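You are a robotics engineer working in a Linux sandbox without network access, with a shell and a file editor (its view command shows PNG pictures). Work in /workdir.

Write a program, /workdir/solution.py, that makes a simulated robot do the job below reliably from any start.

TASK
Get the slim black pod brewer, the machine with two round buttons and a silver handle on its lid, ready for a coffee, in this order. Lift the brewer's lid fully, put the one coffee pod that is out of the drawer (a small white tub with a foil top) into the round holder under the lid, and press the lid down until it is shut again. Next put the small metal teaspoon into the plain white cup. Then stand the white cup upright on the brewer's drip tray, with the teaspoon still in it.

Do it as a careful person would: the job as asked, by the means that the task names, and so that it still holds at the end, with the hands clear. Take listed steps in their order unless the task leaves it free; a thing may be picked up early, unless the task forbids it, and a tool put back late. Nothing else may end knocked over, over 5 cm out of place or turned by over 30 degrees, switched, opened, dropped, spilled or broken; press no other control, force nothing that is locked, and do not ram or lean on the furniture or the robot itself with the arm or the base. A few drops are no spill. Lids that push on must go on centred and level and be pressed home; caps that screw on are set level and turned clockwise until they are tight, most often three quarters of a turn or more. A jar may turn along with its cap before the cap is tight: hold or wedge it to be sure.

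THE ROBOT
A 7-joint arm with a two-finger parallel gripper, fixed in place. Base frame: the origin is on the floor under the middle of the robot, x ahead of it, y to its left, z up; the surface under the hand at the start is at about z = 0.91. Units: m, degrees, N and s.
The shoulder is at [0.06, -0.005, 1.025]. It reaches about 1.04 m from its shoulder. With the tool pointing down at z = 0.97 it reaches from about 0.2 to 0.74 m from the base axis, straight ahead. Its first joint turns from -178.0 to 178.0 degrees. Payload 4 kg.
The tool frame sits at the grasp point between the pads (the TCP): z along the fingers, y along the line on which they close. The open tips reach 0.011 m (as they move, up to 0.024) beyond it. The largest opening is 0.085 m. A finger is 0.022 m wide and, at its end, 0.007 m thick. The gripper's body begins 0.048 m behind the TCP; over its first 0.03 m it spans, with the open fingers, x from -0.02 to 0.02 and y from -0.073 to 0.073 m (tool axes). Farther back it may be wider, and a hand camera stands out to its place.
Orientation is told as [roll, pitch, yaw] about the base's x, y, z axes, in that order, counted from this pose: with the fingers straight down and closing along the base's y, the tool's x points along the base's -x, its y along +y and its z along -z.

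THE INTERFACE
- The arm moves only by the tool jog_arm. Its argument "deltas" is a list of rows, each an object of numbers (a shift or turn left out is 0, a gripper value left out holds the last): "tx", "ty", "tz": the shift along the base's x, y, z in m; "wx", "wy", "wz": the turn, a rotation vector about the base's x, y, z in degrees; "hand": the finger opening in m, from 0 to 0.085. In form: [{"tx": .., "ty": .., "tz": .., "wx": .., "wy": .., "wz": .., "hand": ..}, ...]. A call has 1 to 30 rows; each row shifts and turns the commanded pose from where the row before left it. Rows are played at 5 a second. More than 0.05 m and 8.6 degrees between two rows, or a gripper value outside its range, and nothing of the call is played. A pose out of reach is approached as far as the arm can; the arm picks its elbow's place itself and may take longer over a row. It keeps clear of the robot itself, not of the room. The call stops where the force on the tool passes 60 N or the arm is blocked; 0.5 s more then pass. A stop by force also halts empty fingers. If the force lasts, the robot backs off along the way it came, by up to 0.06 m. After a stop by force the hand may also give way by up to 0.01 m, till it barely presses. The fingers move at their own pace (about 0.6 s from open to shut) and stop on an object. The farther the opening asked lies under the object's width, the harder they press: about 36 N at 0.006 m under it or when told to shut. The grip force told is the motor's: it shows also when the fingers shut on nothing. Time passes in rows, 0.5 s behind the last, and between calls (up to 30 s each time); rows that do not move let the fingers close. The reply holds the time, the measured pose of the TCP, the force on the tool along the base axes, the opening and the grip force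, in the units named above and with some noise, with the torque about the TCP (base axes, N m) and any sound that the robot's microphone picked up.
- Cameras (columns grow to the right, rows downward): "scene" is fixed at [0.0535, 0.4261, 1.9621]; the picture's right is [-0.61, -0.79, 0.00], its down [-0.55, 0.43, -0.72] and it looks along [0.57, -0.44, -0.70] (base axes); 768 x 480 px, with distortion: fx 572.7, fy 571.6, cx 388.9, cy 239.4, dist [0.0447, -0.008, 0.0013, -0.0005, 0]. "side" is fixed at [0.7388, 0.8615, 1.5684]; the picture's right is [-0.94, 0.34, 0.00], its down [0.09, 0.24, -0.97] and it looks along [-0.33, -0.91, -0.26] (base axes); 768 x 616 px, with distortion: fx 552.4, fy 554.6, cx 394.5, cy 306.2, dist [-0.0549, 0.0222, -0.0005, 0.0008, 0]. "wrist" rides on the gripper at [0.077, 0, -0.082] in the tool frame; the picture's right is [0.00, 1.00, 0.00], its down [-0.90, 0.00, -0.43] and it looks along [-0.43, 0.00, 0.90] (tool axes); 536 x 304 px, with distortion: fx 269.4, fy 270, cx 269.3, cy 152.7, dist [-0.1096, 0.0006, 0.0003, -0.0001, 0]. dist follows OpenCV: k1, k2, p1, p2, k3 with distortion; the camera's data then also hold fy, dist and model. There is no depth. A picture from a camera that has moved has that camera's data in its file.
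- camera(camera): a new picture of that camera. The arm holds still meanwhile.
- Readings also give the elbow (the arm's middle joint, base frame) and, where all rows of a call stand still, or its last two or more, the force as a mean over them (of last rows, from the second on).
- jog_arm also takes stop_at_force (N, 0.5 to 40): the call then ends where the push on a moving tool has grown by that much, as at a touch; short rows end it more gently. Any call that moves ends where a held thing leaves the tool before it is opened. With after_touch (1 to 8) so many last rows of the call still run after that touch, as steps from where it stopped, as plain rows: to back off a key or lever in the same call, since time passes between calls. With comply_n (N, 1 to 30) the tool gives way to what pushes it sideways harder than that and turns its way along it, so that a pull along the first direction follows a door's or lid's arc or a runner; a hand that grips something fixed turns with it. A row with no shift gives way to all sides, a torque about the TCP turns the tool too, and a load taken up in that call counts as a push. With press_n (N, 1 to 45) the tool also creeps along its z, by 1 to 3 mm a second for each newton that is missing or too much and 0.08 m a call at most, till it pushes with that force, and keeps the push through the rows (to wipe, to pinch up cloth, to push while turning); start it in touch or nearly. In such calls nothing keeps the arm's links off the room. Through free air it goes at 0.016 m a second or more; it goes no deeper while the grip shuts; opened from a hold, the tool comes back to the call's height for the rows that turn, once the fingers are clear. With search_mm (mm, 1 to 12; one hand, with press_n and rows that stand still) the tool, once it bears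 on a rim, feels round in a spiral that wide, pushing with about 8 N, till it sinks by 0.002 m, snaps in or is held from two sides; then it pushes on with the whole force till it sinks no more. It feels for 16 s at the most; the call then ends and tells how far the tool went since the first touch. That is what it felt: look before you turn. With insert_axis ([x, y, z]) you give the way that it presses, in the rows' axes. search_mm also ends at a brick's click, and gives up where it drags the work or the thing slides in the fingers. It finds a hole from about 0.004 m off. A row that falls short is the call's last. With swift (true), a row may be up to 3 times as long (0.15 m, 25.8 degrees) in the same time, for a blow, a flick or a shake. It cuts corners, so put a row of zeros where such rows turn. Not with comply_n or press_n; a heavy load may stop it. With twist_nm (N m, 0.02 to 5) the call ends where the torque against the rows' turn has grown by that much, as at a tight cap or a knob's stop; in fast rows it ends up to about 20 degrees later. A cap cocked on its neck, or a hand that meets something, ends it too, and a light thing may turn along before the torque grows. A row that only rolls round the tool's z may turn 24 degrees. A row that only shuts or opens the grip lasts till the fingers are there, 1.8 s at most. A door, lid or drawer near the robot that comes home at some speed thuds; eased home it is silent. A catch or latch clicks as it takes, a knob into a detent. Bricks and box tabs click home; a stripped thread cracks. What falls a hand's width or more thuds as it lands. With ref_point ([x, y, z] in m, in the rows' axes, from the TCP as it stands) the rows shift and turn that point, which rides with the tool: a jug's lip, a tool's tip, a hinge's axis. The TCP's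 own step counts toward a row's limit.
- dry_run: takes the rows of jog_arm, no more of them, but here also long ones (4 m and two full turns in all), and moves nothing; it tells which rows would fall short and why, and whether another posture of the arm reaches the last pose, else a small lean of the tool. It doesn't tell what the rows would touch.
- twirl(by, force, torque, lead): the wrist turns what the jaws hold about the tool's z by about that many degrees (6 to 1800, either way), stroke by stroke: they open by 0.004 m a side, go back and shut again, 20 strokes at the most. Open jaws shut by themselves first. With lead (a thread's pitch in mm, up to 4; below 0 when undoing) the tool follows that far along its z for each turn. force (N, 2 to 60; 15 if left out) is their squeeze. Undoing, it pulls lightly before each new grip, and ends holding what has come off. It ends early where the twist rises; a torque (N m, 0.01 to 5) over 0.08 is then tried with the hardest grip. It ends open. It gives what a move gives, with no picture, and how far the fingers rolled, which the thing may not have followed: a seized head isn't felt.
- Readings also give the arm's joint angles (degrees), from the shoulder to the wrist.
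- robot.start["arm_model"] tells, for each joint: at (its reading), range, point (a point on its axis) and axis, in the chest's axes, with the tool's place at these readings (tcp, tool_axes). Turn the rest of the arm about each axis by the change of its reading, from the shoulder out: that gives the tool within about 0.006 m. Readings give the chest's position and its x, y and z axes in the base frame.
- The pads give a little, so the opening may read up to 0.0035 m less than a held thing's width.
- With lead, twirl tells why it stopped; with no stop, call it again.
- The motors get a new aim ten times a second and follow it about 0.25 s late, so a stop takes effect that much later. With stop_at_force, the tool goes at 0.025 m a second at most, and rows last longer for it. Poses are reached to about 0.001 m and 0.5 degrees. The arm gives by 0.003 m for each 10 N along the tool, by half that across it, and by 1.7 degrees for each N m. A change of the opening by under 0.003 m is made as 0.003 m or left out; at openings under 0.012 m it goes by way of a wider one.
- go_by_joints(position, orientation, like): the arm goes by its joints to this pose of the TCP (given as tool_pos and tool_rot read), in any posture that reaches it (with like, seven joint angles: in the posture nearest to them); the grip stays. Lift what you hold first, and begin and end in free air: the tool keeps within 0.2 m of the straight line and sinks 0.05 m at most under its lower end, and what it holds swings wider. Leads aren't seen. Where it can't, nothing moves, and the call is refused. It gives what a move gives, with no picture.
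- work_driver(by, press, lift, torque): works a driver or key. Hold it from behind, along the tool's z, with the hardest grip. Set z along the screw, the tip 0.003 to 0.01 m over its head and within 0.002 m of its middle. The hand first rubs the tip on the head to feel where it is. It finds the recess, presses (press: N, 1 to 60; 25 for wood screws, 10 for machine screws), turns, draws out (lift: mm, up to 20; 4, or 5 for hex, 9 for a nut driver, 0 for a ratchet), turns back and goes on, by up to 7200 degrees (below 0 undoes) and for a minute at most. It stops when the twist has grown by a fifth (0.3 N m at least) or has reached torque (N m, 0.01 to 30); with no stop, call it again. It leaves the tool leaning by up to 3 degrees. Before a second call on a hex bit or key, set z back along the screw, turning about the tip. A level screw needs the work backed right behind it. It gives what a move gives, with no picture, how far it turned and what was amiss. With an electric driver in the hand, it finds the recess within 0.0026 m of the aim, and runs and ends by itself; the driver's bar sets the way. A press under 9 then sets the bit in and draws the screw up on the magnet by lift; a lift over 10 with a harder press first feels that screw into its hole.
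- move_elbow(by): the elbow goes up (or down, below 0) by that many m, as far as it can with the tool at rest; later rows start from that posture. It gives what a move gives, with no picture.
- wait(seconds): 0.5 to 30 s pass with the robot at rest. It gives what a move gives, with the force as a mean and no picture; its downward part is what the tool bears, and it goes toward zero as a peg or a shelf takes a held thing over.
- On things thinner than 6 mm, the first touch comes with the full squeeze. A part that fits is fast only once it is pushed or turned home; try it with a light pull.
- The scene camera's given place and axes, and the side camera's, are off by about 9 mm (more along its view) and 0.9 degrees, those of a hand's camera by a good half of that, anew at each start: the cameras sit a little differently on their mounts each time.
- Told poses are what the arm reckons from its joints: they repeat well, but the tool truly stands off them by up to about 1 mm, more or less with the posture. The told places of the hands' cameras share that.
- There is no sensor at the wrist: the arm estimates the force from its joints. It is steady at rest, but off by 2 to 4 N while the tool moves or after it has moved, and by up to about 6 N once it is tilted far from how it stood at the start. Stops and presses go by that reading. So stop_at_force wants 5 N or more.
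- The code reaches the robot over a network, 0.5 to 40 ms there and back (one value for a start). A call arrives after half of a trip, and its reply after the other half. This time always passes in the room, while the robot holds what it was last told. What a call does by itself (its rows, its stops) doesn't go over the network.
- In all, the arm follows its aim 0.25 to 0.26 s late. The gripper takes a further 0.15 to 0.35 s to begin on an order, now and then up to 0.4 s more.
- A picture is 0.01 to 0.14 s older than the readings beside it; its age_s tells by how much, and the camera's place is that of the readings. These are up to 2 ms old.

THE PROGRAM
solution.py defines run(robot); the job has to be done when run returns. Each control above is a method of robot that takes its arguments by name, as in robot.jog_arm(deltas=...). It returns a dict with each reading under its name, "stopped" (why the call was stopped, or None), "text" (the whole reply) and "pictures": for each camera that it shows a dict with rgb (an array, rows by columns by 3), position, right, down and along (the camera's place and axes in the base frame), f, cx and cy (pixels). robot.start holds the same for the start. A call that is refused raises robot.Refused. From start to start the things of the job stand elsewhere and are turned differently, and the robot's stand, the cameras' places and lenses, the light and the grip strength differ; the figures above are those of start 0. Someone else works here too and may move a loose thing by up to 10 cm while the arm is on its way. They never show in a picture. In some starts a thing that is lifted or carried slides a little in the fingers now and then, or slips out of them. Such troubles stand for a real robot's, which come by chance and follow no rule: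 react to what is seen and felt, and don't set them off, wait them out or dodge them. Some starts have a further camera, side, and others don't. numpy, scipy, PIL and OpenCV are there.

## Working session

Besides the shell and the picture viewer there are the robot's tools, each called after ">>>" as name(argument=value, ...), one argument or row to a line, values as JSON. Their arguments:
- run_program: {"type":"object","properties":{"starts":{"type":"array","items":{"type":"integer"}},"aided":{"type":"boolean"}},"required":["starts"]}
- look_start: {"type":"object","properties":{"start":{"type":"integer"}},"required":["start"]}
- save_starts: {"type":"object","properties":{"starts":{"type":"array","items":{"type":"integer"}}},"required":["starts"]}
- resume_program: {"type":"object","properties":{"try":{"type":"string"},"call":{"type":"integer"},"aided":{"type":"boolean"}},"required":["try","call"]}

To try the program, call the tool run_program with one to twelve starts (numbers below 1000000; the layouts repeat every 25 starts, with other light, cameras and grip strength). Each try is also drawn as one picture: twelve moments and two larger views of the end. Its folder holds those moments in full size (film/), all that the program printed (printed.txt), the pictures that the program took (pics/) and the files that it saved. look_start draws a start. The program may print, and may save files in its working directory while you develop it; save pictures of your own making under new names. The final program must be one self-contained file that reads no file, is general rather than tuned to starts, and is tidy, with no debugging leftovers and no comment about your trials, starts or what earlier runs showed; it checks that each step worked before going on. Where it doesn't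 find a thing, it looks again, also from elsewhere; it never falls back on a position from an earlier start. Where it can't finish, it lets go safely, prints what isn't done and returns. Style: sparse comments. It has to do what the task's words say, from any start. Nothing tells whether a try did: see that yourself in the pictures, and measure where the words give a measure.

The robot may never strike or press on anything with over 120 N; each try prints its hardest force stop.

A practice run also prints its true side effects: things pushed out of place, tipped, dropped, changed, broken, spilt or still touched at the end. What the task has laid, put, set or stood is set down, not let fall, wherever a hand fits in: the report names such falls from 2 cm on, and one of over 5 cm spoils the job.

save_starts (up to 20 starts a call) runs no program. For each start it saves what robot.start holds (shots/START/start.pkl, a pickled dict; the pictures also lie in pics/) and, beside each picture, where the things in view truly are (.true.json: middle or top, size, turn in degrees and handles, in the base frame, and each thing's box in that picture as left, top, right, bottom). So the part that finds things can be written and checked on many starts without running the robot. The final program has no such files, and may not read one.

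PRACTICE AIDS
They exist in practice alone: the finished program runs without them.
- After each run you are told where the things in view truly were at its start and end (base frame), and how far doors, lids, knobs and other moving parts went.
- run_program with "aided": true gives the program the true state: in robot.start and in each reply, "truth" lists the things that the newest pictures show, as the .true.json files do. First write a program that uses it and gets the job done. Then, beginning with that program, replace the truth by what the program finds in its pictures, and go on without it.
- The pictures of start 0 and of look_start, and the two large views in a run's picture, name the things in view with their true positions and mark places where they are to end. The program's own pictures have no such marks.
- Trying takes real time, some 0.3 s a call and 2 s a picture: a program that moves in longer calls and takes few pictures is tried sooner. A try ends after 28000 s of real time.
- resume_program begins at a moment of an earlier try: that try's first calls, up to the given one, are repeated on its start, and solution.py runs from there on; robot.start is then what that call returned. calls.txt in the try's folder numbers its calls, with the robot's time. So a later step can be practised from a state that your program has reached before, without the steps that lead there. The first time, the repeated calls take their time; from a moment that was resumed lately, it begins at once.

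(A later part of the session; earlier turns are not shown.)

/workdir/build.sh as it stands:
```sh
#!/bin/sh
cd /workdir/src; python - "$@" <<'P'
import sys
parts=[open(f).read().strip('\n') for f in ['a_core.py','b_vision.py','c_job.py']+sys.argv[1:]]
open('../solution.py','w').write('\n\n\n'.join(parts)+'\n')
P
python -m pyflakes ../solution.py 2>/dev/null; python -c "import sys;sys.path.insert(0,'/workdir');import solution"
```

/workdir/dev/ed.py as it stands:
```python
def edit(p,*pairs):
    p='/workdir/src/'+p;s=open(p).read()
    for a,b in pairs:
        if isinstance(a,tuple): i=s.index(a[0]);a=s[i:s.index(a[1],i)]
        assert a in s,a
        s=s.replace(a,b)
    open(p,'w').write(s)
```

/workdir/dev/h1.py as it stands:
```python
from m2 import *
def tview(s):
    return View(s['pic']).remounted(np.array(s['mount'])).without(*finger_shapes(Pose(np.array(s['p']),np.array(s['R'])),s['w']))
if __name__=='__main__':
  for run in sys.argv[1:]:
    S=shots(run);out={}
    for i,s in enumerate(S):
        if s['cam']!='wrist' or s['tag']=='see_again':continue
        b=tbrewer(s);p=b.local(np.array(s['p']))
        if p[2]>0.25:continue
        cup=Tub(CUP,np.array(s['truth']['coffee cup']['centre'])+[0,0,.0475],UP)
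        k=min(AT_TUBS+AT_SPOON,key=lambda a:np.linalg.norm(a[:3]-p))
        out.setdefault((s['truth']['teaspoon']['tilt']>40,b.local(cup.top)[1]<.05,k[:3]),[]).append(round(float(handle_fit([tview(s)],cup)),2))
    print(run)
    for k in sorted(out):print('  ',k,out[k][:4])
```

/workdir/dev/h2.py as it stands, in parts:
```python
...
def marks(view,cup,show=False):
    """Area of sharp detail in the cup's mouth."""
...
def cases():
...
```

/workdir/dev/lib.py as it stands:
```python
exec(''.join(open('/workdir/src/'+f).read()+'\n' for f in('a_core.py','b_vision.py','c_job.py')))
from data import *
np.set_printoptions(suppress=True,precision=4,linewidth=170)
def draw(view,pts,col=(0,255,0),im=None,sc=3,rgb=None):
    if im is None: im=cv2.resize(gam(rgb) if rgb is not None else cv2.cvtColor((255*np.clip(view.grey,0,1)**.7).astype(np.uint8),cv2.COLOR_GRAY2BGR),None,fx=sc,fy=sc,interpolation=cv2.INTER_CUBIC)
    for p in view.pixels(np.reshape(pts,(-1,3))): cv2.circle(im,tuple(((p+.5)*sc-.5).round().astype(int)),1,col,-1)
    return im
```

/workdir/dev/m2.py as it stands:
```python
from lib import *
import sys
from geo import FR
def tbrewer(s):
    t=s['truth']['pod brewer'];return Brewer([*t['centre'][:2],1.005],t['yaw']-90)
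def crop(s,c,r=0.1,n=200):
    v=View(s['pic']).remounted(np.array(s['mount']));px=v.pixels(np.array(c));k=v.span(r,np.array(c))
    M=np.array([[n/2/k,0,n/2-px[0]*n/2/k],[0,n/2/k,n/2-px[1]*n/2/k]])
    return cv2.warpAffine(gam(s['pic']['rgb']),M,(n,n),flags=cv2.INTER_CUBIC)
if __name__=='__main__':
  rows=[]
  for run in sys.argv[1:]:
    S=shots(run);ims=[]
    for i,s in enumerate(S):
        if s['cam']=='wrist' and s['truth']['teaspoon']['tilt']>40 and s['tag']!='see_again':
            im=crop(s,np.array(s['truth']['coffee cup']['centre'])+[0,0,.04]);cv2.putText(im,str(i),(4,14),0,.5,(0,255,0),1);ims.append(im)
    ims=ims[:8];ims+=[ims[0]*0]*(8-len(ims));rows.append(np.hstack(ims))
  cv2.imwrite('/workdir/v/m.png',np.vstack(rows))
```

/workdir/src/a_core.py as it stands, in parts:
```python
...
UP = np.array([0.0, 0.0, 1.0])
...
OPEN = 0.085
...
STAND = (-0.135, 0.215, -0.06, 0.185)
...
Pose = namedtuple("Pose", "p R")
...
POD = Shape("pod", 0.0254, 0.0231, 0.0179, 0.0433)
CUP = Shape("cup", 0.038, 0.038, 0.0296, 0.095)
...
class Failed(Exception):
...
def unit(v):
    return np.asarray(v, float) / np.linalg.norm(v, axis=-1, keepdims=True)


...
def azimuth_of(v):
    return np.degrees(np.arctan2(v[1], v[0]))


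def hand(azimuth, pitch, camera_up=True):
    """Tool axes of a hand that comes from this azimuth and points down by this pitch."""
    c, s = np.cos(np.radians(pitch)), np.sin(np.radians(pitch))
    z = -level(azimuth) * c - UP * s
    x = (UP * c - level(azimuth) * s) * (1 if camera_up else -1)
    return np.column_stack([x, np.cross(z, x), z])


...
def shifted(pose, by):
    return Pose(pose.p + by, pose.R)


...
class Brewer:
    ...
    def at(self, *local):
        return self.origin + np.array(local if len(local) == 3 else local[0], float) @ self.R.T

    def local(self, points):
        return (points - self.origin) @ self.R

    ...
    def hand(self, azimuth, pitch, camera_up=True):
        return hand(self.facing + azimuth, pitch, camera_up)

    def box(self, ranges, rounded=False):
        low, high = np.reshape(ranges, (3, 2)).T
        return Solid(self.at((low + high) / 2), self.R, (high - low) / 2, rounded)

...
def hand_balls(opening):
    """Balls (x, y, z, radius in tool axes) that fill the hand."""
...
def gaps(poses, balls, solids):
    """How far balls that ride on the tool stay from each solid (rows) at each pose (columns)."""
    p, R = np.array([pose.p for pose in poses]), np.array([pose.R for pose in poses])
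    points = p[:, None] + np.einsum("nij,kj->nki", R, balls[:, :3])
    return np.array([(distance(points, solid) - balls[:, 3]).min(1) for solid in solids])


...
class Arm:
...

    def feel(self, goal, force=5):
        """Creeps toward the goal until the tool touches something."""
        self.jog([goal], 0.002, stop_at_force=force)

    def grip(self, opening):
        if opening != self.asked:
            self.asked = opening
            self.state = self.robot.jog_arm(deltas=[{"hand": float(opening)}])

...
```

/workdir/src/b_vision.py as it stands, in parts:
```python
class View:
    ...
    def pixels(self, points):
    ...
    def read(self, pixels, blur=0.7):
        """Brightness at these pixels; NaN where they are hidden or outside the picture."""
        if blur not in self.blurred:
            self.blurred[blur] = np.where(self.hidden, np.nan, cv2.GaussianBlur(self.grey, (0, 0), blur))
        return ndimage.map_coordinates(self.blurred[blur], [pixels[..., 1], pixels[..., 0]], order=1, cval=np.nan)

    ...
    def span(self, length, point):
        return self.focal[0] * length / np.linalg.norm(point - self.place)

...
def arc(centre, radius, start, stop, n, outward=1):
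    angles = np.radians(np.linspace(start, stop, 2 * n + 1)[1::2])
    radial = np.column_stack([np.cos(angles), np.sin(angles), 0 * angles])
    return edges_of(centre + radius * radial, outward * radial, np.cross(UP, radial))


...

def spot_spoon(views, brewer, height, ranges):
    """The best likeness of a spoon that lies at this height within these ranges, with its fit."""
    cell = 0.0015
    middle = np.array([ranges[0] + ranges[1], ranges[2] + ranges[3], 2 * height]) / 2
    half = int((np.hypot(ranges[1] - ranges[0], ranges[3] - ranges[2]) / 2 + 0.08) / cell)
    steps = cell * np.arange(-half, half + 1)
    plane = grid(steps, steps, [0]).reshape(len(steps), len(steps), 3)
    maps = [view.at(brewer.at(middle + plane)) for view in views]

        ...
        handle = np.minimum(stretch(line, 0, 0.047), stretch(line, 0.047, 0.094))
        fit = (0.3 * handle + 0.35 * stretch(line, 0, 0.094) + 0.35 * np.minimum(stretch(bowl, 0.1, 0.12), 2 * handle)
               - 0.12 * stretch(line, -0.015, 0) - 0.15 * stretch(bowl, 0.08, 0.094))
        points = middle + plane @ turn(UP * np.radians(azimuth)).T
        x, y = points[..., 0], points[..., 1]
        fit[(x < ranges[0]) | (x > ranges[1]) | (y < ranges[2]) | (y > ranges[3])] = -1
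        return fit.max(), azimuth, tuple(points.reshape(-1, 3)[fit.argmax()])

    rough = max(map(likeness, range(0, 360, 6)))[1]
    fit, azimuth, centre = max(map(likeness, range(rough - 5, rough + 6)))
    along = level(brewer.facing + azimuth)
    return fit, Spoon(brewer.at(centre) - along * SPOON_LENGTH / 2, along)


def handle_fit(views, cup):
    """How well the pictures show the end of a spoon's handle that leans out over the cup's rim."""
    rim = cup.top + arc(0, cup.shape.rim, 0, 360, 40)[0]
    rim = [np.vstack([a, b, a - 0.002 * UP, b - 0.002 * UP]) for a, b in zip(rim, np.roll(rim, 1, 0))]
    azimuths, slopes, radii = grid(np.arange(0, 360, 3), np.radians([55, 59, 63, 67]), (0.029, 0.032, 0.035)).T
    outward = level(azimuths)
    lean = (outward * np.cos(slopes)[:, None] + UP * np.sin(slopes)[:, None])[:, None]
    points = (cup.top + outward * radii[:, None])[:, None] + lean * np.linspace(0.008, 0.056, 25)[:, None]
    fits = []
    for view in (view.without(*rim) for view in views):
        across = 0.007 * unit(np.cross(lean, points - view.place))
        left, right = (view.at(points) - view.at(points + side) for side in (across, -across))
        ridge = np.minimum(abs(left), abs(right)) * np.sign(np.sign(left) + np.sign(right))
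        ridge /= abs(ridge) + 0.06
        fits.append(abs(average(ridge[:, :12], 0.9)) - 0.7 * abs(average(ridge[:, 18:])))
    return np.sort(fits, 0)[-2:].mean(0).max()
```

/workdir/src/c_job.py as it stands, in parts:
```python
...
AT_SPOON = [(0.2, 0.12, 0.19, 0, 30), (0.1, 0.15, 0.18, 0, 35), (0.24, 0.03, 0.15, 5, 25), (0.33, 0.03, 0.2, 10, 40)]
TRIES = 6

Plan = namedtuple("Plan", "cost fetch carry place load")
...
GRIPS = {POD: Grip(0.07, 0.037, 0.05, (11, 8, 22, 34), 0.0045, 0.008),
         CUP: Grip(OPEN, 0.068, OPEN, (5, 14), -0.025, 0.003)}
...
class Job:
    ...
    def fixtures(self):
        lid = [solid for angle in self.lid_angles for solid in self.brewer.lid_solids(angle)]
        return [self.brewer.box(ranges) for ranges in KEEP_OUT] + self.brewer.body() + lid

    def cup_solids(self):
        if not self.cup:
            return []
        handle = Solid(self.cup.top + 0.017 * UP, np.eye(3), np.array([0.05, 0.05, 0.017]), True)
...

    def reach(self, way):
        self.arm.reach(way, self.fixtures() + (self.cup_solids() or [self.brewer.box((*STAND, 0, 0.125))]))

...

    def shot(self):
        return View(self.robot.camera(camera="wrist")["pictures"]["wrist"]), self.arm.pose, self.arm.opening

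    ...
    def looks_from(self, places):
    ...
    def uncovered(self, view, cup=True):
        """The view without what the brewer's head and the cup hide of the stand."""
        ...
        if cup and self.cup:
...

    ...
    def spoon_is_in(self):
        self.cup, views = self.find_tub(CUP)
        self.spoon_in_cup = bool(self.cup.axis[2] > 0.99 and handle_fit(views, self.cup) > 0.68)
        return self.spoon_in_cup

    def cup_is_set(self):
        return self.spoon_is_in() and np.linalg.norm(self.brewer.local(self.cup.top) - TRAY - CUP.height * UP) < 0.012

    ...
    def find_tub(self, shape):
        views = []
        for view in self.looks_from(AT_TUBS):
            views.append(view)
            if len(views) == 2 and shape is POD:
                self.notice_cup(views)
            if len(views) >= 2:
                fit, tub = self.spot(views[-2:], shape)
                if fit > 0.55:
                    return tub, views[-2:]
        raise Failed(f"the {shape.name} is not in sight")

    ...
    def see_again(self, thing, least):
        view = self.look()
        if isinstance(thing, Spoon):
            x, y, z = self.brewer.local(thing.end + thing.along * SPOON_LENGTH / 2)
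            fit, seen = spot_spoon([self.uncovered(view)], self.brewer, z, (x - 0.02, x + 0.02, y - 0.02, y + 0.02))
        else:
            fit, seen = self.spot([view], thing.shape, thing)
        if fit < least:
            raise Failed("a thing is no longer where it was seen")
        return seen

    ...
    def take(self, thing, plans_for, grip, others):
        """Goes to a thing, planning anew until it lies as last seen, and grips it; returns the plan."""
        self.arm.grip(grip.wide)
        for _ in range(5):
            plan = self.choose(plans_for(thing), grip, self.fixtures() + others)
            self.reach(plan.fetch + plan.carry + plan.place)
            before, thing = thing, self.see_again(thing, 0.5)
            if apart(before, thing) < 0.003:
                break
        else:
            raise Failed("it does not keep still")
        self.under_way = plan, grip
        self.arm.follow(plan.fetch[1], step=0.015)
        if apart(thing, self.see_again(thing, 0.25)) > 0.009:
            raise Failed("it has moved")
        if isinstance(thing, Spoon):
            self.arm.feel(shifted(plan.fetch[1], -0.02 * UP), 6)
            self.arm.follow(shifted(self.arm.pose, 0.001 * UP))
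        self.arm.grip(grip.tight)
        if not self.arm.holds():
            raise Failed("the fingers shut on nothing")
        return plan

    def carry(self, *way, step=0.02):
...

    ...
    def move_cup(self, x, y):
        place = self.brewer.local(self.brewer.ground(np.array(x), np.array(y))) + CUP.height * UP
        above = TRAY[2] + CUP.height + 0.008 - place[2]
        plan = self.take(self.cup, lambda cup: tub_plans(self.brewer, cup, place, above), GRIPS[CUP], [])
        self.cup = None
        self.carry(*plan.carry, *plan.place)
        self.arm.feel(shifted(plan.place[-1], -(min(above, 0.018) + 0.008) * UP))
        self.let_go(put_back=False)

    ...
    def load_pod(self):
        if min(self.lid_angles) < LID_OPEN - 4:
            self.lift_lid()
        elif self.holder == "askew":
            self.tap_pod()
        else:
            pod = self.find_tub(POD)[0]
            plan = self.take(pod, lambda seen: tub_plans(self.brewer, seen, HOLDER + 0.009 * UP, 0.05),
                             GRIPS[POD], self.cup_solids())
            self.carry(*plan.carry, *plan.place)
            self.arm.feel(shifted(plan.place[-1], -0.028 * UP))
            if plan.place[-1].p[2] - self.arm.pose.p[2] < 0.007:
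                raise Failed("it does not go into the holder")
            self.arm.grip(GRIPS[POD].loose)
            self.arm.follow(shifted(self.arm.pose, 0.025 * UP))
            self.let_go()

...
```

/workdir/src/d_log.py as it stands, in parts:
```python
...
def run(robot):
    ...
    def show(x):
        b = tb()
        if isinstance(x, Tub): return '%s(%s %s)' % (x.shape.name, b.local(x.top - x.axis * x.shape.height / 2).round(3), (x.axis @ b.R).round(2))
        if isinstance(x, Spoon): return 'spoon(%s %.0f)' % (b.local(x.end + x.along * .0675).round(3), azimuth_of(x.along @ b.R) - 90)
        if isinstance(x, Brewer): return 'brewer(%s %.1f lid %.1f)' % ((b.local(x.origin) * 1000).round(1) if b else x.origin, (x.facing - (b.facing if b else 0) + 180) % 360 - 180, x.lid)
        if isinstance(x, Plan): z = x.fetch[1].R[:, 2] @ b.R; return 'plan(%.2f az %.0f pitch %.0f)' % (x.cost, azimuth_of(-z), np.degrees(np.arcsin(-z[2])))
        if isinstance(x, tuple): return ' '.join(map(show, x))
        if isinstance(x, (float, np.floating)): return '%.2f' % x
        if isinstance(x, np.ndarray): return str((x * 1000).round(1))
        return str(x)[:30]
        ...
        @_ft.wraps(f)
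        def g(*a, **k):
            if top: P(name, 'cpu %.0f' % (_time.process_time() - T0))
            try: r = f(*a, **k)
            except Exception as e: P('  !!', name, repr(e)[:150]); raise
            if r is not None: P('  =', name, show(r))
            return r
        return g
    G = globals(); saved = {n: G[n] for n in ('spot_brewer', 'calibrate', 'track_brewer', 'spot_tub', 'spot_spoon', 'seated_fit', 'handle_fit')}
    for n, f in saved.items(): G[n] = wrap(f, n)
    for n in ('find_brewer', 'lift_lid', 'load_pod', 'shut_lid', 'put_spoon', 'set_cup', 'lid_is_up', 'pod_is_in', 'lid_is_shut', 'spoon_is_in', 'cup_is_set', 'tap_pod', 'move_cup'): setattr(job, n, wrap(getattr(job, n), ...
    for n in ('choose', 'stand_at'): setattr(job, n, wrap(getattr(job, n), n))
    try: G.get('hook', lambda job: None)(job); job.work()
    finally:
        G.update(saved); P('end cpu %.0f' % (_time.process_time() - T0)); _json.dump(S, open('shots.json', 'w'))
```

View /workdir/v/m.png

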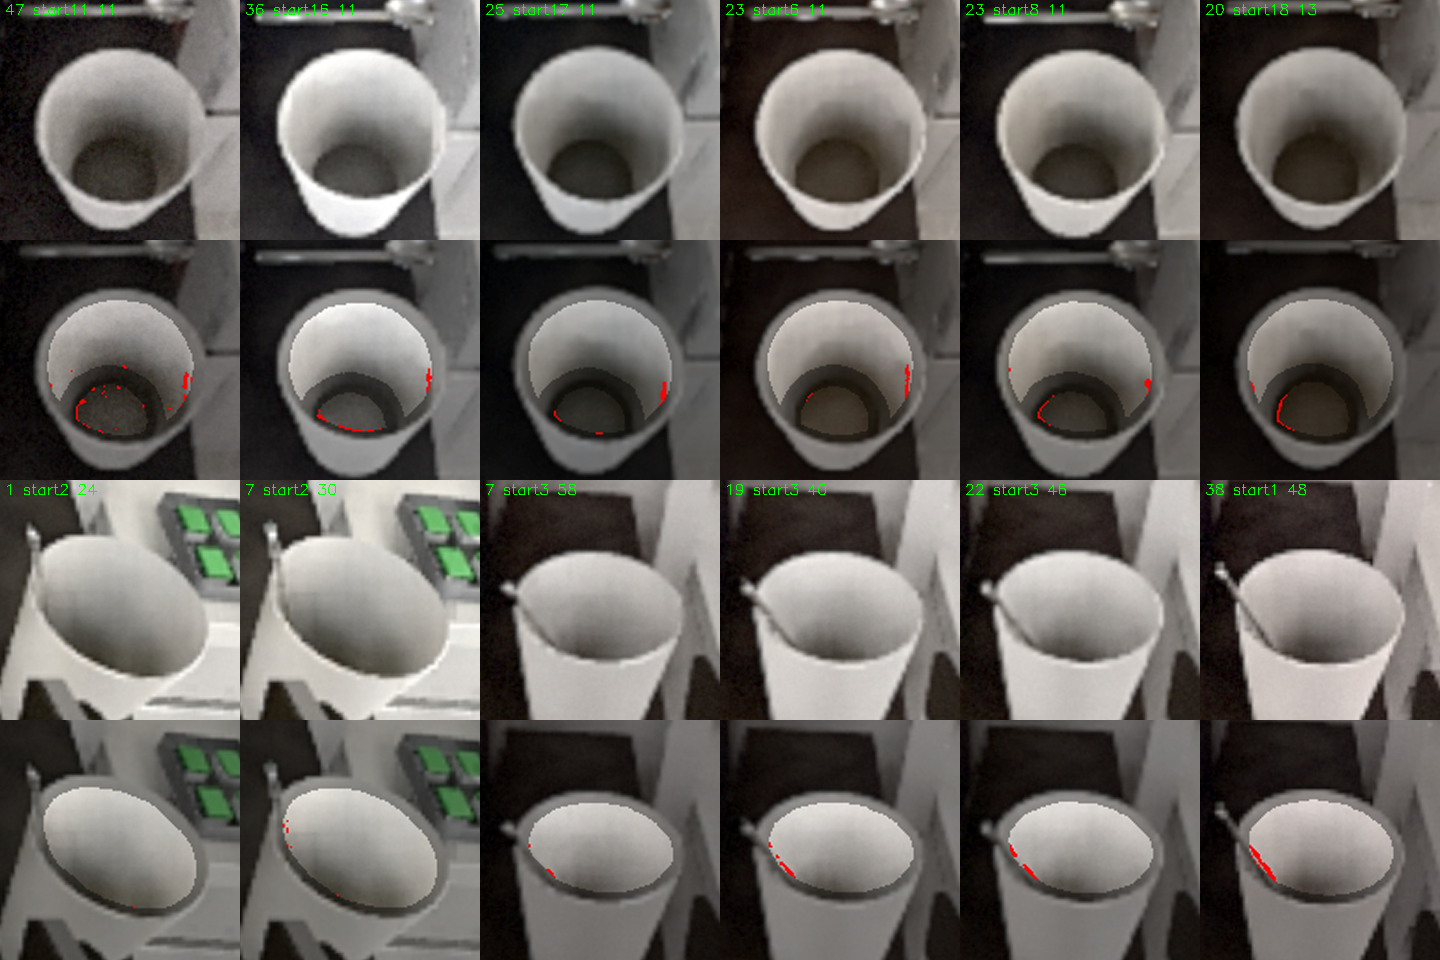

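```bash
cd /workdir/dev && python - <<'E'
from ed import edit
s=open('/workdir/src/b_vision.py').read()
s=s[:s.index('def handle_fit(')]+'''def cup_contents(view, cup):
    """The share of the cup's mouth that shows sharp detail; an empty cup is smooth inside."""
    def ring(depth, radius):
        return [view.pixels(cup.top + arc(-depth * UP, radius, 0, 360, 40)[0]).round().astype(np.int32)]

    mouth = cv2.fillPoly(np.zeros_like(view.hidden), ring(0, CUP.rim), 1)
    whole = mouth.sum()
    for edge in (ring(0, CUP.rim - 0.001), ring(CUP.height - 0.004, CUP.foot - 0.002)):
        cv2.polylines(mouth, edge, True, 0, round(4 + view.span(0.005, cup.top)))
    mouth = (mouth > cv2.dilate(view.hidden, np.ones((7, 7), np.uint8))).astype(np.float32)
    fine, coarse = (cv2.GaussianBlur(mouth * np.log(view.grey + 0.15), (0, 0), blur)
                    / (cv2.GaussianBlur(mouth, (0, 0), blur) + 1e-6) for blur in (1, 2.2))
    return (mouth * abs(fine - coarse) > 0.04).sum() / max(whole, 1)
'''
open('/workdir/src/b_vision.py','w').write(s)
edit('b_vision.py',("def spot_spoon(views, brewer, height, ranges):","def spot_spoon(views, brewer, height, ranges, azimuths=range(0, 360, 6)):"),("max(map(likeness, range(0, 360, 6)))[1]","max(map(likeness, azimuths))[1]"))
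edit('d_log.py',("'handle_fit'","'cup_contents'"),("return '%.2f' % x","return '%.3g' % x"))
E
cat > h4.py <<'E'
from h2 import *
out={}
for run,i,key,s,cup in cases():
    v=tview(s);el=np.degrees(np.arcsin(unit(v.place-cup.top)[2]))
    if marks(v,cup)[1]>1900: out.setdefault((key[0],key[1],int(el//10*10)),[]).append(cup_contents(v,cup))
for k in sorted(out):
    v=np.array(out[k]);print(k,len(v),np.percentile(v,[0,50,100]).round(3))
E
python h4.py
```

```text
(False, False, -10) 2 [0.015 0.027 0.04 ]
(False, False, 30) 15 [0. 0. 0.]
(False, False, 40) 4 [0.    0.002 0.006]
(False, False, 60) 15 [0.005 0.01  0.024]
(True, False, 30) 12 [0.005 0.025 0.104]
(True, False, 40) 19 [0.001 0.014 0.042]
(True, False, 50) 10 [0.025 0.036 0.041]
(True, False, 60) 5 [0.072 0.084 0.088]
(True, True, 30) 9 [0.009 0.019 0.025]
(True, True, 40) 1 [0.022 0.022 0.022]
```

```bash
cd /workdir/dev && cat > h4.py <<'E'
from h2 import *
def cc(view, cup, off,thr,b,wall,w):
    def ring(depth, radius):
        return [view.pixels(cup.top + arc(-depth * UP, radius, 0, 360, 40)[0]).round().astype(np.int32)]
    mouth = cv2.fillPoly(np.zeros_like(view.hidden), ring(0, CUP.rim), 1)
    whole = mouth.sum()
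    for edge in (ring(0, CUP.rim - 0.001), ring(CUP.height - 0.004, CUP.foot - 0.002)):
        cv2.polylines(mouth, edge, True, 0, round(4 + view.span(w, cup.top)))
    if wall: cv2.fillPoly(mouth,edge,0)
    mouth = (mouth > cv2.dilate(view.hidden, np.ones((7, 7), np.uint8))).astype(np.float32)
    fine, coarse = (cv2.GaussianBlur(mouth * np.log(view.grey + off), (0, 0), blur)
                    / (cv2.GaussianBlur(mouth, (0, 0), blur) + 1e-6) for blur in b)
    return (mouth * abs(fine - coarse) > thr).sum() / max(whole, 1)
C=[]
for run,i,key,s,cup in cases():
    v=tview(s);el=np.degrees(np.arcsin(unit(v.place-cup.top)[2]))
    if marks(v,cup)[1]>1900 and el>30: C.append((key[0],int(el//10*10),v,cup))
for par in product((0.15,0.4),(0.025,0.04),((1,2.2),(0.8,1.6)),(0,1),(0.005,)):
    out={}
    for sp,el,v,cup in C: out.setdefault((sp,el),[]).append(cc(v,cup,*par))
    print(par,'neg',[round(max(out[k]),3) for k in sorted(out) if not k[0]],'pos',[np.percentile(out[k],[0,50]).round(3) for k in sorted(out) if k[0]])
E
python h4.py | sed 's/np.float64//g;s/array//g'
```

```text
(0.15, 0.025, (1, 2.2), 0, 0.005) neg [(0.005), (0.011), (0.065)] pos [([0.011, 0.036]), ([0.006, 0.038]), ([0.055, 0.069]), ([0.118, 0.129])]
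(0.15, 0.025, (1, 2.2), 1, 0.005) neg [(0.005), (0.011), (0.048)] pos [([0.011, 0.036]), ([0.006, 0.038]), ([0.048, 0.062]), ([0.048, 0.053])]
(0.15, 0.025, (0.8, 1.6), 0, 0.005) neg [(0.001), (0.006), (0.041)] pos [([0.007, 0.023]), ([0.002, 0.019]), ([0.03 , 0.039]), ([0.07 , 0.083])]
(0.15, 0.025, (0.8, 1.6), 1, 0.005) neg [(0.001), (0.006), (0.026)] pos [([0.007, 0.023]), ([0.002, 0.019]), ([0.022, 0.035]), ([0.015, 0.02 ])]
(0.15, 0.04, (1, 2.2), 0, 0.005) neg [(0.0), (0.006), (0.024)] pos [([0.005, 0.021]), ([0.001, 0.015]), ([0.025, 0.036]), ([0.072, 0.084])]
(0.15, 0.04, (1, 2.2), 1, 0.005) neg [(0.0), (0.006), (0.022)] pos [([0.005, 0.021]), ([0.001, 0.015]), ([0.019, 0.031]), ([0.013, 0.021])]
(0.15, 0.04, (0.8, 1.6), 0, 0.005) neg [(0.0), (0.001), (0.009)] pos [([0.003, 0.012]), ([0.   , 0.007]), ([0.013, 0.017]), ([0.042, 0.05 ])]
(0.15, 0.04, (0.8, 1.6), 1, 0.005) neg [(0.0), (0.001), (0.006)] pos [([0.003, 0.012]), ([0.   , 0.007]), ([0.006, 0.014]), ([0.004, 0.005])]
(0.4, 0.025, (1, 2.2), 0, 0.005) neg [(0.001), (0.007), (0.026)] pos [([0.007, 0.024]), ([0.001, 0.019]), ([0.028, 0.039]), ([0.072, 0.082])]
(0.4, 0.025, (1, 2.2), 1, 0.005) neg [(0.001), (0.007), (0.026)] pos [([0.007, 0.024]), ([0.001, 0.019]), ([0.022, 0.033]), ([0.013, 0.026])]
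(0.4, 0.025, (0.8, 1.6), 0, 0.005) neg [(0.0), (0.002), (0.01)] pos [([0.004, 0.014]), ([0.  , 0.01]), ([0.013, 0.019]), ([0.039, 0.049])]
(0.4, 0.025, (0.8, 1.6), 1, 0.005) neg [(0.0), (0.002), (0.009)] pos [([0.004, 0.014]), ([0.  , 0.01]), ([0.007, 0.015]), ([0.004, 0.005])]
(0.4, 0.04, (1, 2.2), 0, 0.005) neg [(0.0), (0.001), (0.005)] pos [([0.003, 0.012]), ([0.   , 0.004]), ([0.011, 0.019]), ([0.033, 0.047])]
(0.4, 0.04, (1, 2.2), 1, 0.005) neg [(0.0), (0.001), (0.005)] pos [([0.003, 0.012]), ([0.   , 0.004]), ([0.006, 0.016]), ([0.003, 0.004])]
(0.4, 0.04, (0.8, 1.6), 0, 0.005) neg [(0.0), (0.0), (0.002)] pos [([0.001, 0.006]), ([0.   , 0.003]), ([0.003, 0.005]), ([0.018, 0.027])]
(0.4, 0.04, (0.8, 1.6), 1, 0.005) neg [(0.0), (0.0), (0.002)] pos [([0.001, 0.006]), ([0.   , 0.003]), ([0.001, 0.004]), ([0.   , 0.001])]
```

```bash
cd /workdir/dev && python - <<'E'
from ed import edit
edit('b_vision.py',("np.log(view.grey + 0.15), (0, 0), blur","np.log(view.grey + 0.4), (0, 0), blur"))
edit('a_core.py',("def feel(self, goal, force=5):","def feel(self, goal, force=8):"))
edit('c_job.py',("TRIES = 6\n","""# The same for looking into the cup, from the middle of its mouth.
INTO_CUP = [(0.055, 0, 0.105, 5, 28), (0.1, 0.05, 0.06, 25, 25), (0.11, -0.01, 0.06, 0, 25)]
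TRIES = 6
"""),
(("    def reach(self, way):","    def shot("),'''    def obstacles(self):
        return self.fixtures() + (self.cup_solids() or [self.brewer.box((*STAND, 0, 0.125))])

    def reach(self, way):
        self.arm.reach(way, self.obstacles())

    def stand_at(self, x, y, z, azimuth, pitch):
        pose = Pose(self.brewer.at(x, y, z), self.brewer.hand(azimuth, pitch))
        if gaps([pose], hand_balls(OPEN), self.fixtures() + self.cup_solids()).min() < 0.005:
            raise Failed("there is no room for the hand")
        self.reach([pose])

'''),
(("        self.cup, views = self.find_tub(CUP)","    def cup_is_set"),'''        self.cup = self.find_tub(CUP)
        places = [(*(self.brewer.local(self.cup.top) + place[:3]), *place[3:]) for place in INTO_CUP]
        self.spoon_in_cup = self.cup.axis[2] > 0.99 and any([
            cup_contents(self.uncovered(view, cup=False), self.cup) > 0.01 for view in self.looks_from(places)])
        return self.spoon_in_cup

'''),
("return tub, views[-2:]","return tub"),("pod = self.find_tub(POD)[0]","pod = self.find_tub(POD)"),
("""            fit, seen = spot_spoon([self.uncovered(view)], self.brewer, z, (x - 0.02, x + 0.02, y - 0.02, y + 0.02))
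""","""            fit, seen = spot_spoon([self.uncovered(view)], self.brewer, z, (x - 0.015, x + 0.015, y - 0.015, y + 0.015),
                                   [round(azimuth_of(thing.along @ self.brewer.R))])
"""),
("self.arm.feel(shifted(plan.fetch[1], -0.02 * UP), 6)","self.arm.feel(shifted(plan.fetch[1], -0.02 * UP))"),
(("            self.carry(*plan.carry, *plan.place)\n            self.arm.feel(shifted(plan.place[-1], -0.028","            self.arm.grip(GRIPS[POD].loose)"),
'''            self.carry(*plan.carry)
            self.arm.feel(shifted(plan.place[-1], -0.028 * UP))
            if plan.place[-1].p[2] - self.arm.pose.p[2] < 0.014:
                raise Failed("it does not go into the holder")
'''))
E
cd .. && ./build.sh d_log.py
```

```text
(no output)
```

>>> run_program(
  starts=[1,3,2],
  aided=true,
)

```text
start 1: the program ran to its end; ended at 320 s after 206 calls; force stops 0; side effects: none; picture: runs/014_start1/film.png
truly, at the start (base frame, m): brewer lid middle [0.571, 0.1, 1.272], turned to 0.0 degrees (shut 0.0, open 80.0); dark roast pod middle [0.544, 0.127, 1.043], turned 135.0 degrees; teaspoon middle [0.502, -0.021, 1.007], turned 135.0 degrees; coffee cup middle [0.41, 0.071, 1.053], turned 135.0 degrees; brewer's drip tray top [0.56, 0.112, 1.022], turned 135.0 degrees; pod brewer middle [0.608, 0.064, 1.131], turned -135.0 degrees; dishwasher tablet middle [0.397, -0.225, 0.922], turned 135.0 degrees; pod stand middle [0.536, 0.048, 0.962], turned -135.0 degrees; dishwasher tablet middle [0.44, -0.267, 0.922], turned 135.0 degrees; tablet tray middle [0.403, -0.262, 0.922], turned 135.0 degrees; brewer tank middle [0.663, 0.008, 1.25], turned -135.0 degrees; dishwasher tablet middle [0.366, -0.256,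 0.922], turned 135.0 degrees; dishwasher tablet middle [0.409, -0.298, 0.922], turned 135.0 degrees; large cup button middle [0.543, 0.098, 1.286], slid to -0.0 (shut 0.0, open 0.002); pod drawer middle [0.493, 0.09, 0.939], slid to 0.0 (shut 0.0, open 0.25); coffee pod box middle [0.727, -0.122, 1.332], turned -135.0 degrees
truly, at the end (base frame, m): brewer lid middle [0.571, 0.1, 1.272], turned to -0.0 degrees (shut 0.0, open 80.0); dark roast pod middle [0.561, 0.109, 1.229], turned 138.0 degrees; teaspoon middle [0.56, 0.12, 1.084], turned -159.0 degrees; coffee cup middle [0.564, 0.109, 1.069], turned 165.0 degrees; brewer's drip tray top [0.56, 0.112, 1.022], turned 135.0 degrees; small cup button middle [0.574, 0.129, 1.286], slid to -0.0 (shut 0.0, open 0.002); large cup button middle [0.543, 0.098, 1.286], slid to -0.0 (shut 0.0, open 0.002); pod brewer middle [0.608, 0.064, 1.131], turned -135.0 degrees; ice button middle [0.702, 0.267, 1.18], slid to -0.0 (shut 0.0, open 0.002); brewer tank middle [0.663, 0.009, 1.25], turned -135.0 degrees; pod stand middle [0.536, 0.048, 0.962], turned -135.0 degrees; pod drawer middle [0.493, 0.09, 0.939], slid to 0.0 (shut 0.0, open 0.25); ice maker lid middle [0.776, 0.193, 1.241], turned to -0.0 degrees (shut 0.0, open 85.0); sealed water jug middle [0.613, 0.419, 1.047], turned -135.0 degrees; white cloth middle [0.431, 0.353, 0.921], its own corners [[0.406, 0.457, 0.921], [0.406, 0.456, 0.923], [0.516, 0.292, 0.923], [0.518, 0.293, 0.921]], 58% lying open; ice maker middle [0.778, 0.191, 1.072], turned -135.0 degrees
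truly, parts that move: brewer lid turns from 0 (shut) to 80 (open) degrees: 0 at the start, 0 to 80 on the way, -0 at the end; large cup button slides from 0 (shut) to 2 (open) mm: -0 at the start, -0 to -0 on the way, -0 at the end; pod drawer slides from 0 (shut) to 250 (open) mm: 0 at the start, 0 to 0 on the way, 0 at the end; small cup button slides from 0 (shut) to 2 (open) mm: -0 at the start, -0 to -0 on the way, -0 at the end; ice button slides from 0 (shut) to 2 (open) mm: -0 at the start, -0 to -0 on the way, -0 at the end; ice maker lid turns from 0 (shut) to 85 (open) degrees: -0 at the start, -0 to -0 on the way, -0 at the end
put spoon: it has moved
The brewer is ready.

start 3: the program ran to its end; ended at 285 s after 199 calls; force stops 0; side effects: none; picture: runs/014_start3/film.png
truly, at the start (base frame, m): brewer lid middle [0.642, 0.171, 1.272], turned to 0.0 degrees (shut 0.0, open 80.0); dark roast pod middle [0.615, 0.198, 1.043], turned 135.0 degrees; teaspoon middle [0.573, 0.049, 1.007], turned 135.0 degrees; coffee cup middle [0.481, 0.141, 1.053], turned 135.0 degrees; brewer's drip tray top [0.631, 0.182, 1.022], turned 135.0 degrees; dishwasher tablet middle [0.468, -0.154, 0.922], turned 135.0 degrees; dishwasher tablet middle [0.511, -0.197, 0.922], turned 135.0 degrees; dishwasher tablet middle [0.437, -0.185, 0.922], turned 135.0 degrees; tablet tray middle [0.474, -0.191, 0.922], turned 135.0 degrees; dishwasher tablet middle [0.479, -0.228, 0.922], turned 135.0 degrees; pod stand middle [0.606, 0.118, 0.962], turned -135.0 degrees; pod brewer middle [0.679, 0.134, 1.131], turned -135.0 degrees; blue tumbler middle [0.339, -0.339, 0.992], turned 135.0 degrees; brewer tank middle [0.734, 0.079, 1.25], turned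 -135.0 degrees; pod drawer middle [0.564, 0.161, 0.939], slid to 0.0 (shut 0.0, open 0.25); large cup button middle [0.614, 0.168, 1.286], slid to -0.0 (shut 0.0, open 0.002)
truly, at the end (base frame, m): brewer lid middle [0.643, 0.172, 1.272], turned to -0.0 degrees (shut 0.0, open 80.0); dark roast pod middle [0.633, 0.182, 1.229], turned 135.0 degrees; brewer top [0.634, 0.181, 1.207], turned -135.0 degrees; teaspoon middle [0.478, 0.175, 1.072], turned -172.0 degrees; coffee cup middle [0.481, 0.156, 1.053], turned 140.0 degrees; brewer's drip tray top [0.631, 0.183, 1.022], turned 135.0 degrees; large cup button middle [0.614, 0.169, 1.286], slid to -0.0 (shut 0.0, open 0.002); small cup button middle [0.646, 0.2, 1.286], slid to -0.0 (shut 0.0, open 0.002); pod drawer middle [0.564, 0.161, 0.939], slid to 0.0 (shut 0.0, open 0.25); pod stand middle [0.606, 0.118, 0.962], turned -135.0 degrees; white cloth middle [0.502, 0.423, 0.921], its own corners [[0.477, 0.528, 0.921], [0.477, 0.527, 0.923], [0.586, 0.363, 0.923], [0.589, 0.364, 0.921]], 58% lying open; pod brewer middle [0.679, 0.135, 1.131], turned -135.0 degrees; brewer tank middle [0.734, 0.079, 1.25], turned -135.0 degrees; ice button middle [0.773, 0.337, 1.18], slid to -0.0 (shut 0.0, open 0.002); sealed water jug middle [0.684, 0.49, 1.047], turned -135.0 degrees; ice maker lid middle [0.846, 0.264, 1.241], turned to -0.0 degrees (shut 0.0, open 85.0)
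truly, parts that move: brewer lid turns from 0 (shut) to 80 (open) degrees: 0 at the start, 0 to 80 on the way, -0 at the end; pod drawer slides from 0 (shut) to 250 (open) mm: 0 at the start, 0 to 0 on the way, 0 at the end; large cup button slides from 0 (shut) to 2 (open) mm: -0 at the start, -0 to -0 on the way, -0 at the end; small cup button slides from 0 (shut) to 2 (open) mm: -0 at the start, -0 to -0 on the way, -0 at the end; ice button slides from 0 (shut) to 2 (open) mm: -0 at the start, -0 to -0 on the way, -0 at the end; ice maker lid turns from 0 (shut) to 85 (open) degrees: -0 at the start, -0 to -0 on the way, -0 at the end
Not done: stand the cup on the drip tray

start 2: the program ran to its end; ended at 195 s after 121 calls; force stops 0; side effects: none; picture: runs/014_start2/film.png
truly, at the start (base frame, m): brewer lid middle [0.483, 0.425, 1.272], turned to 0.0 degrees (shut 0.0, open 80.0); dark roast pod middle [0.445, 0.425, 1.043], turned -180.0 degrees; teaspoon middle [0.52, 0.29, 1.007], turned -180.0 degrees; coffee cup middle [0.39, 0.29, 1.053], turned 180.0 degrees; brewer's drip tray top [0.467, 0.425, 1.022], turned 180.0 degrees; dishwasher tablet middle [0.59, 0.072, 0.922], turned -180.0 degrees; dishwasher tablet middle [0.59, 0.028, 0.922], turned -180.0 degrees; tablet tray middle [0.62, 0.05, 0.922], turned -180.0 degrees; dishwasher tablet middle [0.65, 0.072, 0.922], turned -180.0 degrees; dishwasher tablet middle [0.65, 0.028, 0.922], turned -180.0 degrees; blue tumbler middle [0.629, -0.15, 0.992], turned 180.0 degrees; pod stand middle [0.495, 0.363, 0.962], turned -90.0 degrees; pod drawer middle [0.435, 0.362, 0.939], slid to 0.0 (shut 0.0, open 0.25); pod brewer middle [0.535, 0.425, 1.131], turned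 -90.0 degrees; large cup button middle [0.465, 0.403, 1.286], slid to -0.0 (shut 0.0, open 0.002); brewer tank middle [0.613, 0.425, 1.25], turned -90.0 degrees
truly, at the end (base frame, m): brewer lid middle [0.483, 0.426, 1.272], turned to -0.0 degrees (shut 0.0, open 80.0); dark roast pod middle [0.469, 0.427, 1.229], turned -175.0 degrees; teaspoon middle [0.469, 0.445, 1.088], turned -168.0 degrees; coffee cup middle [0.471, 0.427, 1.069], turned -166.0 degrees; brewer's drip tray top [0.467, 0.426, 1.022], turned 180.0 degrees; small cup button middle [0.465, 0.448, 1.286], slid to -0.0 (shut 0.0, open 0.002); large cup button middle [0.465, 0.404, 1.286], slid to -0.0 (shut 0.0, open 0.002); pod brewer middle [0.535, 0.426, 1.131], turned -90.0 degrees; ice button middle [0.458, 0.635, 1.18], slid to -0.0 (shut 0.0, open 0.002); brewer tank middle [0.612, 0.425, 1.25], turned -90.0 degrees; pod stand middle [0.495, 0.363, 0.962], turned -90.0 degrees; pod drawer middle [0.435, 0.362, 0.939], slid to 0.0 (shut 0.0, open 0.25); sealed water jug middle [0.287, 0.68, 1.047], turned -90.0 degrees; ice maker lid middle [0.562, 0.635, 1.241], turned to -0.0 degrees (shut 0.0, open 85.0); white cloth middle [0.205, 0.504, 0.921], its own corners [[0.114, 0.56, 0.921], [0.115, 0.559, 0.923], [0.308, 0.522, 0.923], [0.309, 0.523, 0.921]], 58% lying open; ice maker middle [0.565, 0.635, 1.072], turned -90.0 degrees
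truly, parts that move: brewer lid turns from 0 (shut) to 80 (open) degrees: 0 at the start, 0 to 80 on the way, -0 at the end; pod drawer slides from 0 (shut) to 250 (open) mm: 0 at the start, 0 to 0 on the way, 0 at the end; large cup button slides from 0 (shut) to 2 (open) mm: -0 at the start, -0 to -0 on the way, -0 at the end; small cup button slides from 0 (shut) to 2 (open) mm: -0 at the start, -0 to -0 on the way, -0 at the end; ice button slides from 0 (shut) to 2 (open) mm: -0 at the start, -0 to -0 on the way, -0 at the end; ice maker lid turns from 0 (shut) to 85 (open) degrees: -0 at the start, -0 to -0 on the way, -0 at the end
The brewer is ready.
```

```bash
cd /workdir && for s in 1 3 2; do echo == $s; grep 'cup_contents\|^[a-z]\|!!' runs/014_start$s/log.txt | sed 's/ cpu.*//;s/  = cup_contents//' | tr '\n' ' '; echo; done; awk '/^set_cup/{f=1} f' runs/014_start2/log.txt | cut -c1-150; grep -B3 -A3 "has moved" runs/014_start1/log.txt | cut -c1-150; cd dev; python m2.py 014_start1 014_start2 014_start3; cp ../v/m.png ../v/a.png; sed -i 's/ims=ims\[:8\]/ims=ims[int(os.environ.get("K",0)):][:8]/' m2.py; K=5 python m2.py 014_start1 014_start2 014_start3
```

```text
== 1
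find_brewer lift_lid lid_is_up load_pod pod_is_in lid_is_up shut_lid lid_is_shut put_spoon   !! put_spoon Failed('it has moved') spoon_is_in  0.000781  0  0.000194 put_spoon spoon_is_in  0.0495  0.00552  0.00582 set_cup move_cup cup_is_set spoon_is_in  0  0.000593  0.00661 set_cup put_spoon move_cup cup_is_set spoon_is_in  0.0528  0.00408  0.00754 set_cup move_cup cup_is_set spoon_is_in   !! stand_at Failed('there is no room for the hand')  0.00906  0.0111 end 
== 3
find_brewer lift_lid lid_is_up load_pod pod_is_in lid_is_up shut_lid lid_is_shut put_spoon spoon_is_in  0.0484  0.00487  0.007 set_cup move_cup cup_is_set spoon_is_in  0  0.00593  0.00274 set_cup put_spoon move_cup cup_is_set spoon_is_in  0.0437  0.00467  0.00497 set_cup move_cup cup_is_set spoon_is_in   !! stand_at Failed('there is no room for the hand')  0.00276  0.00353 set_cup put_spoon move_cup cup_is_set spoon_is_in  0.0464  0.00548  0.00251 set_cup move_cup cup_is_set spoon_is_in   !! stand_at Failed('there is no room for the hand')  0.00404  0.00725 set_cup put_spoon move_cup cup_is_set spoon_is_in  0.052  0.00464  0.006 end 
== 2
find_brewer   !! stand_at Failed('it is out of reach')   !! stand_at Failed('it is out of reach') lift_lid lid_is_up load_pod pod_is_in lid_is_up shut_lid lid_is_shut put_spoon spoon_is_in  0.0566  0.0259  0.0198 set_cup move_cup cup_is_set spoon_is_in   !! stand_at Failed('there is no room for the hand')  0.0501  0.0131 end 
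set_cup cpu 16
move_cup cpu 16
  = choose plan(0.08 az -10 pitch 5)
    follow jog 173.0 [0.213 0.123 0.076] w 0.0851 F [2. 2. 6.] q [  71.   37.  -36.  121.   78.  113. -159.]  
    pic 24 wrist
  = spot_tub 0.712 cup([0.145 0.136 0.047] [0. 0. 1.])
    follow jog 174.8 [0.149 0.136 0.071] w 0.0851 F [1. 2. 4.] q [  70.   32.  -21.  124.   85.   99. -156.]  
    pic 25 wrist
  = spot_tub 0.524 cup([0.146 0.136 0.047] [0. 0. 1.])
    take jog 176.4 [0.149 0.136 0.072] w 0.0733 F [1. 2. 4.] q [  70.   32.  -21.  124.   85.   99. -156.]  
        * teaspoon [0.142 0.118 0.067] -3 66
        * coffee cup [0.145 0.136 0.048] 0 0
    follow jog 180.3 [ 0.068 -0.001  0.096] w 0.0733 F [0. 2. 2.] q [  63.   34.  -18.  110.  106.   84. -142.]  
        * teaspoon [ 0.066 -0.02   0.091] 12 66
        * coffee cup [ 0.064 -0.001  0.072] 14 0
    feel jog 182.3 [ 0.068 -0.001  0.088] w 0.0733 F [3. 2. 5.] q [  63.   35.  -18.  111.  106.   85. -143.] stopped in row 8: the force on the tool 
        * teaspoon [ 0.066 -0.019  0.083] 12 66
        * coffee cup [ 0.064 -0.001  0.064] 14 0
    let_go jog 183.4 [ 0.068 -0.001  0.088] w 0.0851 F [3. 1. 5.] q [  63.   35.  -18.  111.  106.   85. -143.]  
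    let_go jog 184.8 [0.148 0.006 0.094] w 0.0851 F [3. 3. 2.] q [  71.   33.  -22.  114.   98.   93. -144.]  
cup_is_set cpu 17
spoon_is_in cpu 17
    follow jog 186.3 [0.248 0.109 0.152] w 0.0851 F [2. 1. 2.] q [  75.   10.  -33.  122.   75.   92. -133.]  
    pic 26 wrist
    reach jog 187.3 [0.243 0.08  0.179] w 0.0851 F [ 2.  1. -0.] q [  74.   11.  -32.  114.   76.   93. -126.]  
    reach go_ 189.0 [0.266 0.019 0.104] w 0.0851 F [3. 2. 2.] q [  83.   32.  -28.  106.   79.  104. -140.]  
    follow jog 189.9 [0.232 0.019 0.126] w 0.0851 F [2. 0. 3.] q [  78.   28.  -28.  106.   81.  100. -135.]  
    pic 27 wrist
  = spot_tub 0.835 cup([ 0.064 -0.001  0.064] [0. 0. 1.])
  !! stand_at Failed('there is no room for the hand')
    follow jog 192.0 [0.164 0.048 0.172] w 0.0851 F [0. 2. 2.] q [  52.   -2.  -25.  118.   79.   46. -103.]  
    pic 28 wrist
  = cup_contents 0.0501
    reach go_ 195.1 [ 0.174 -0.012  0.172] w 0.0851 F [1. 3. 1.] q [  65.   24.  -32.   90.   76.   90. -112.]  
    pic 29 wrist
  = cup_contents 0.0131
  = spoon_is_in True
  = cup_is_set True
end cpu 18
    follow jog 130.2 [0.019 0.1   0.036] w 0.0346 F [ 2. -1.  0.] q [ -38.   18.  -37.   94.   -4.   60. -130.]  
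    pic 18 wrist
  = spot_spoon 0.875 spoon([0.017 0.131 0.002] 2)
  !! put_spoon Failed('it has moved')
    let_go jog 131.4 [0.019 0.1   0.037] w 0.0256 F [ 2. -1.  0.] q [ -38.   18.  -37.   94.   -4.   60. -130.]  
    let_go jog 132.7 [0.018 0.126 0.113] w 0.0256 F [ 0. -1. -1.] q [ -41.   13.  -36.   85.   -8.   73. -127.]  
spoon_is_in cpu 14
```

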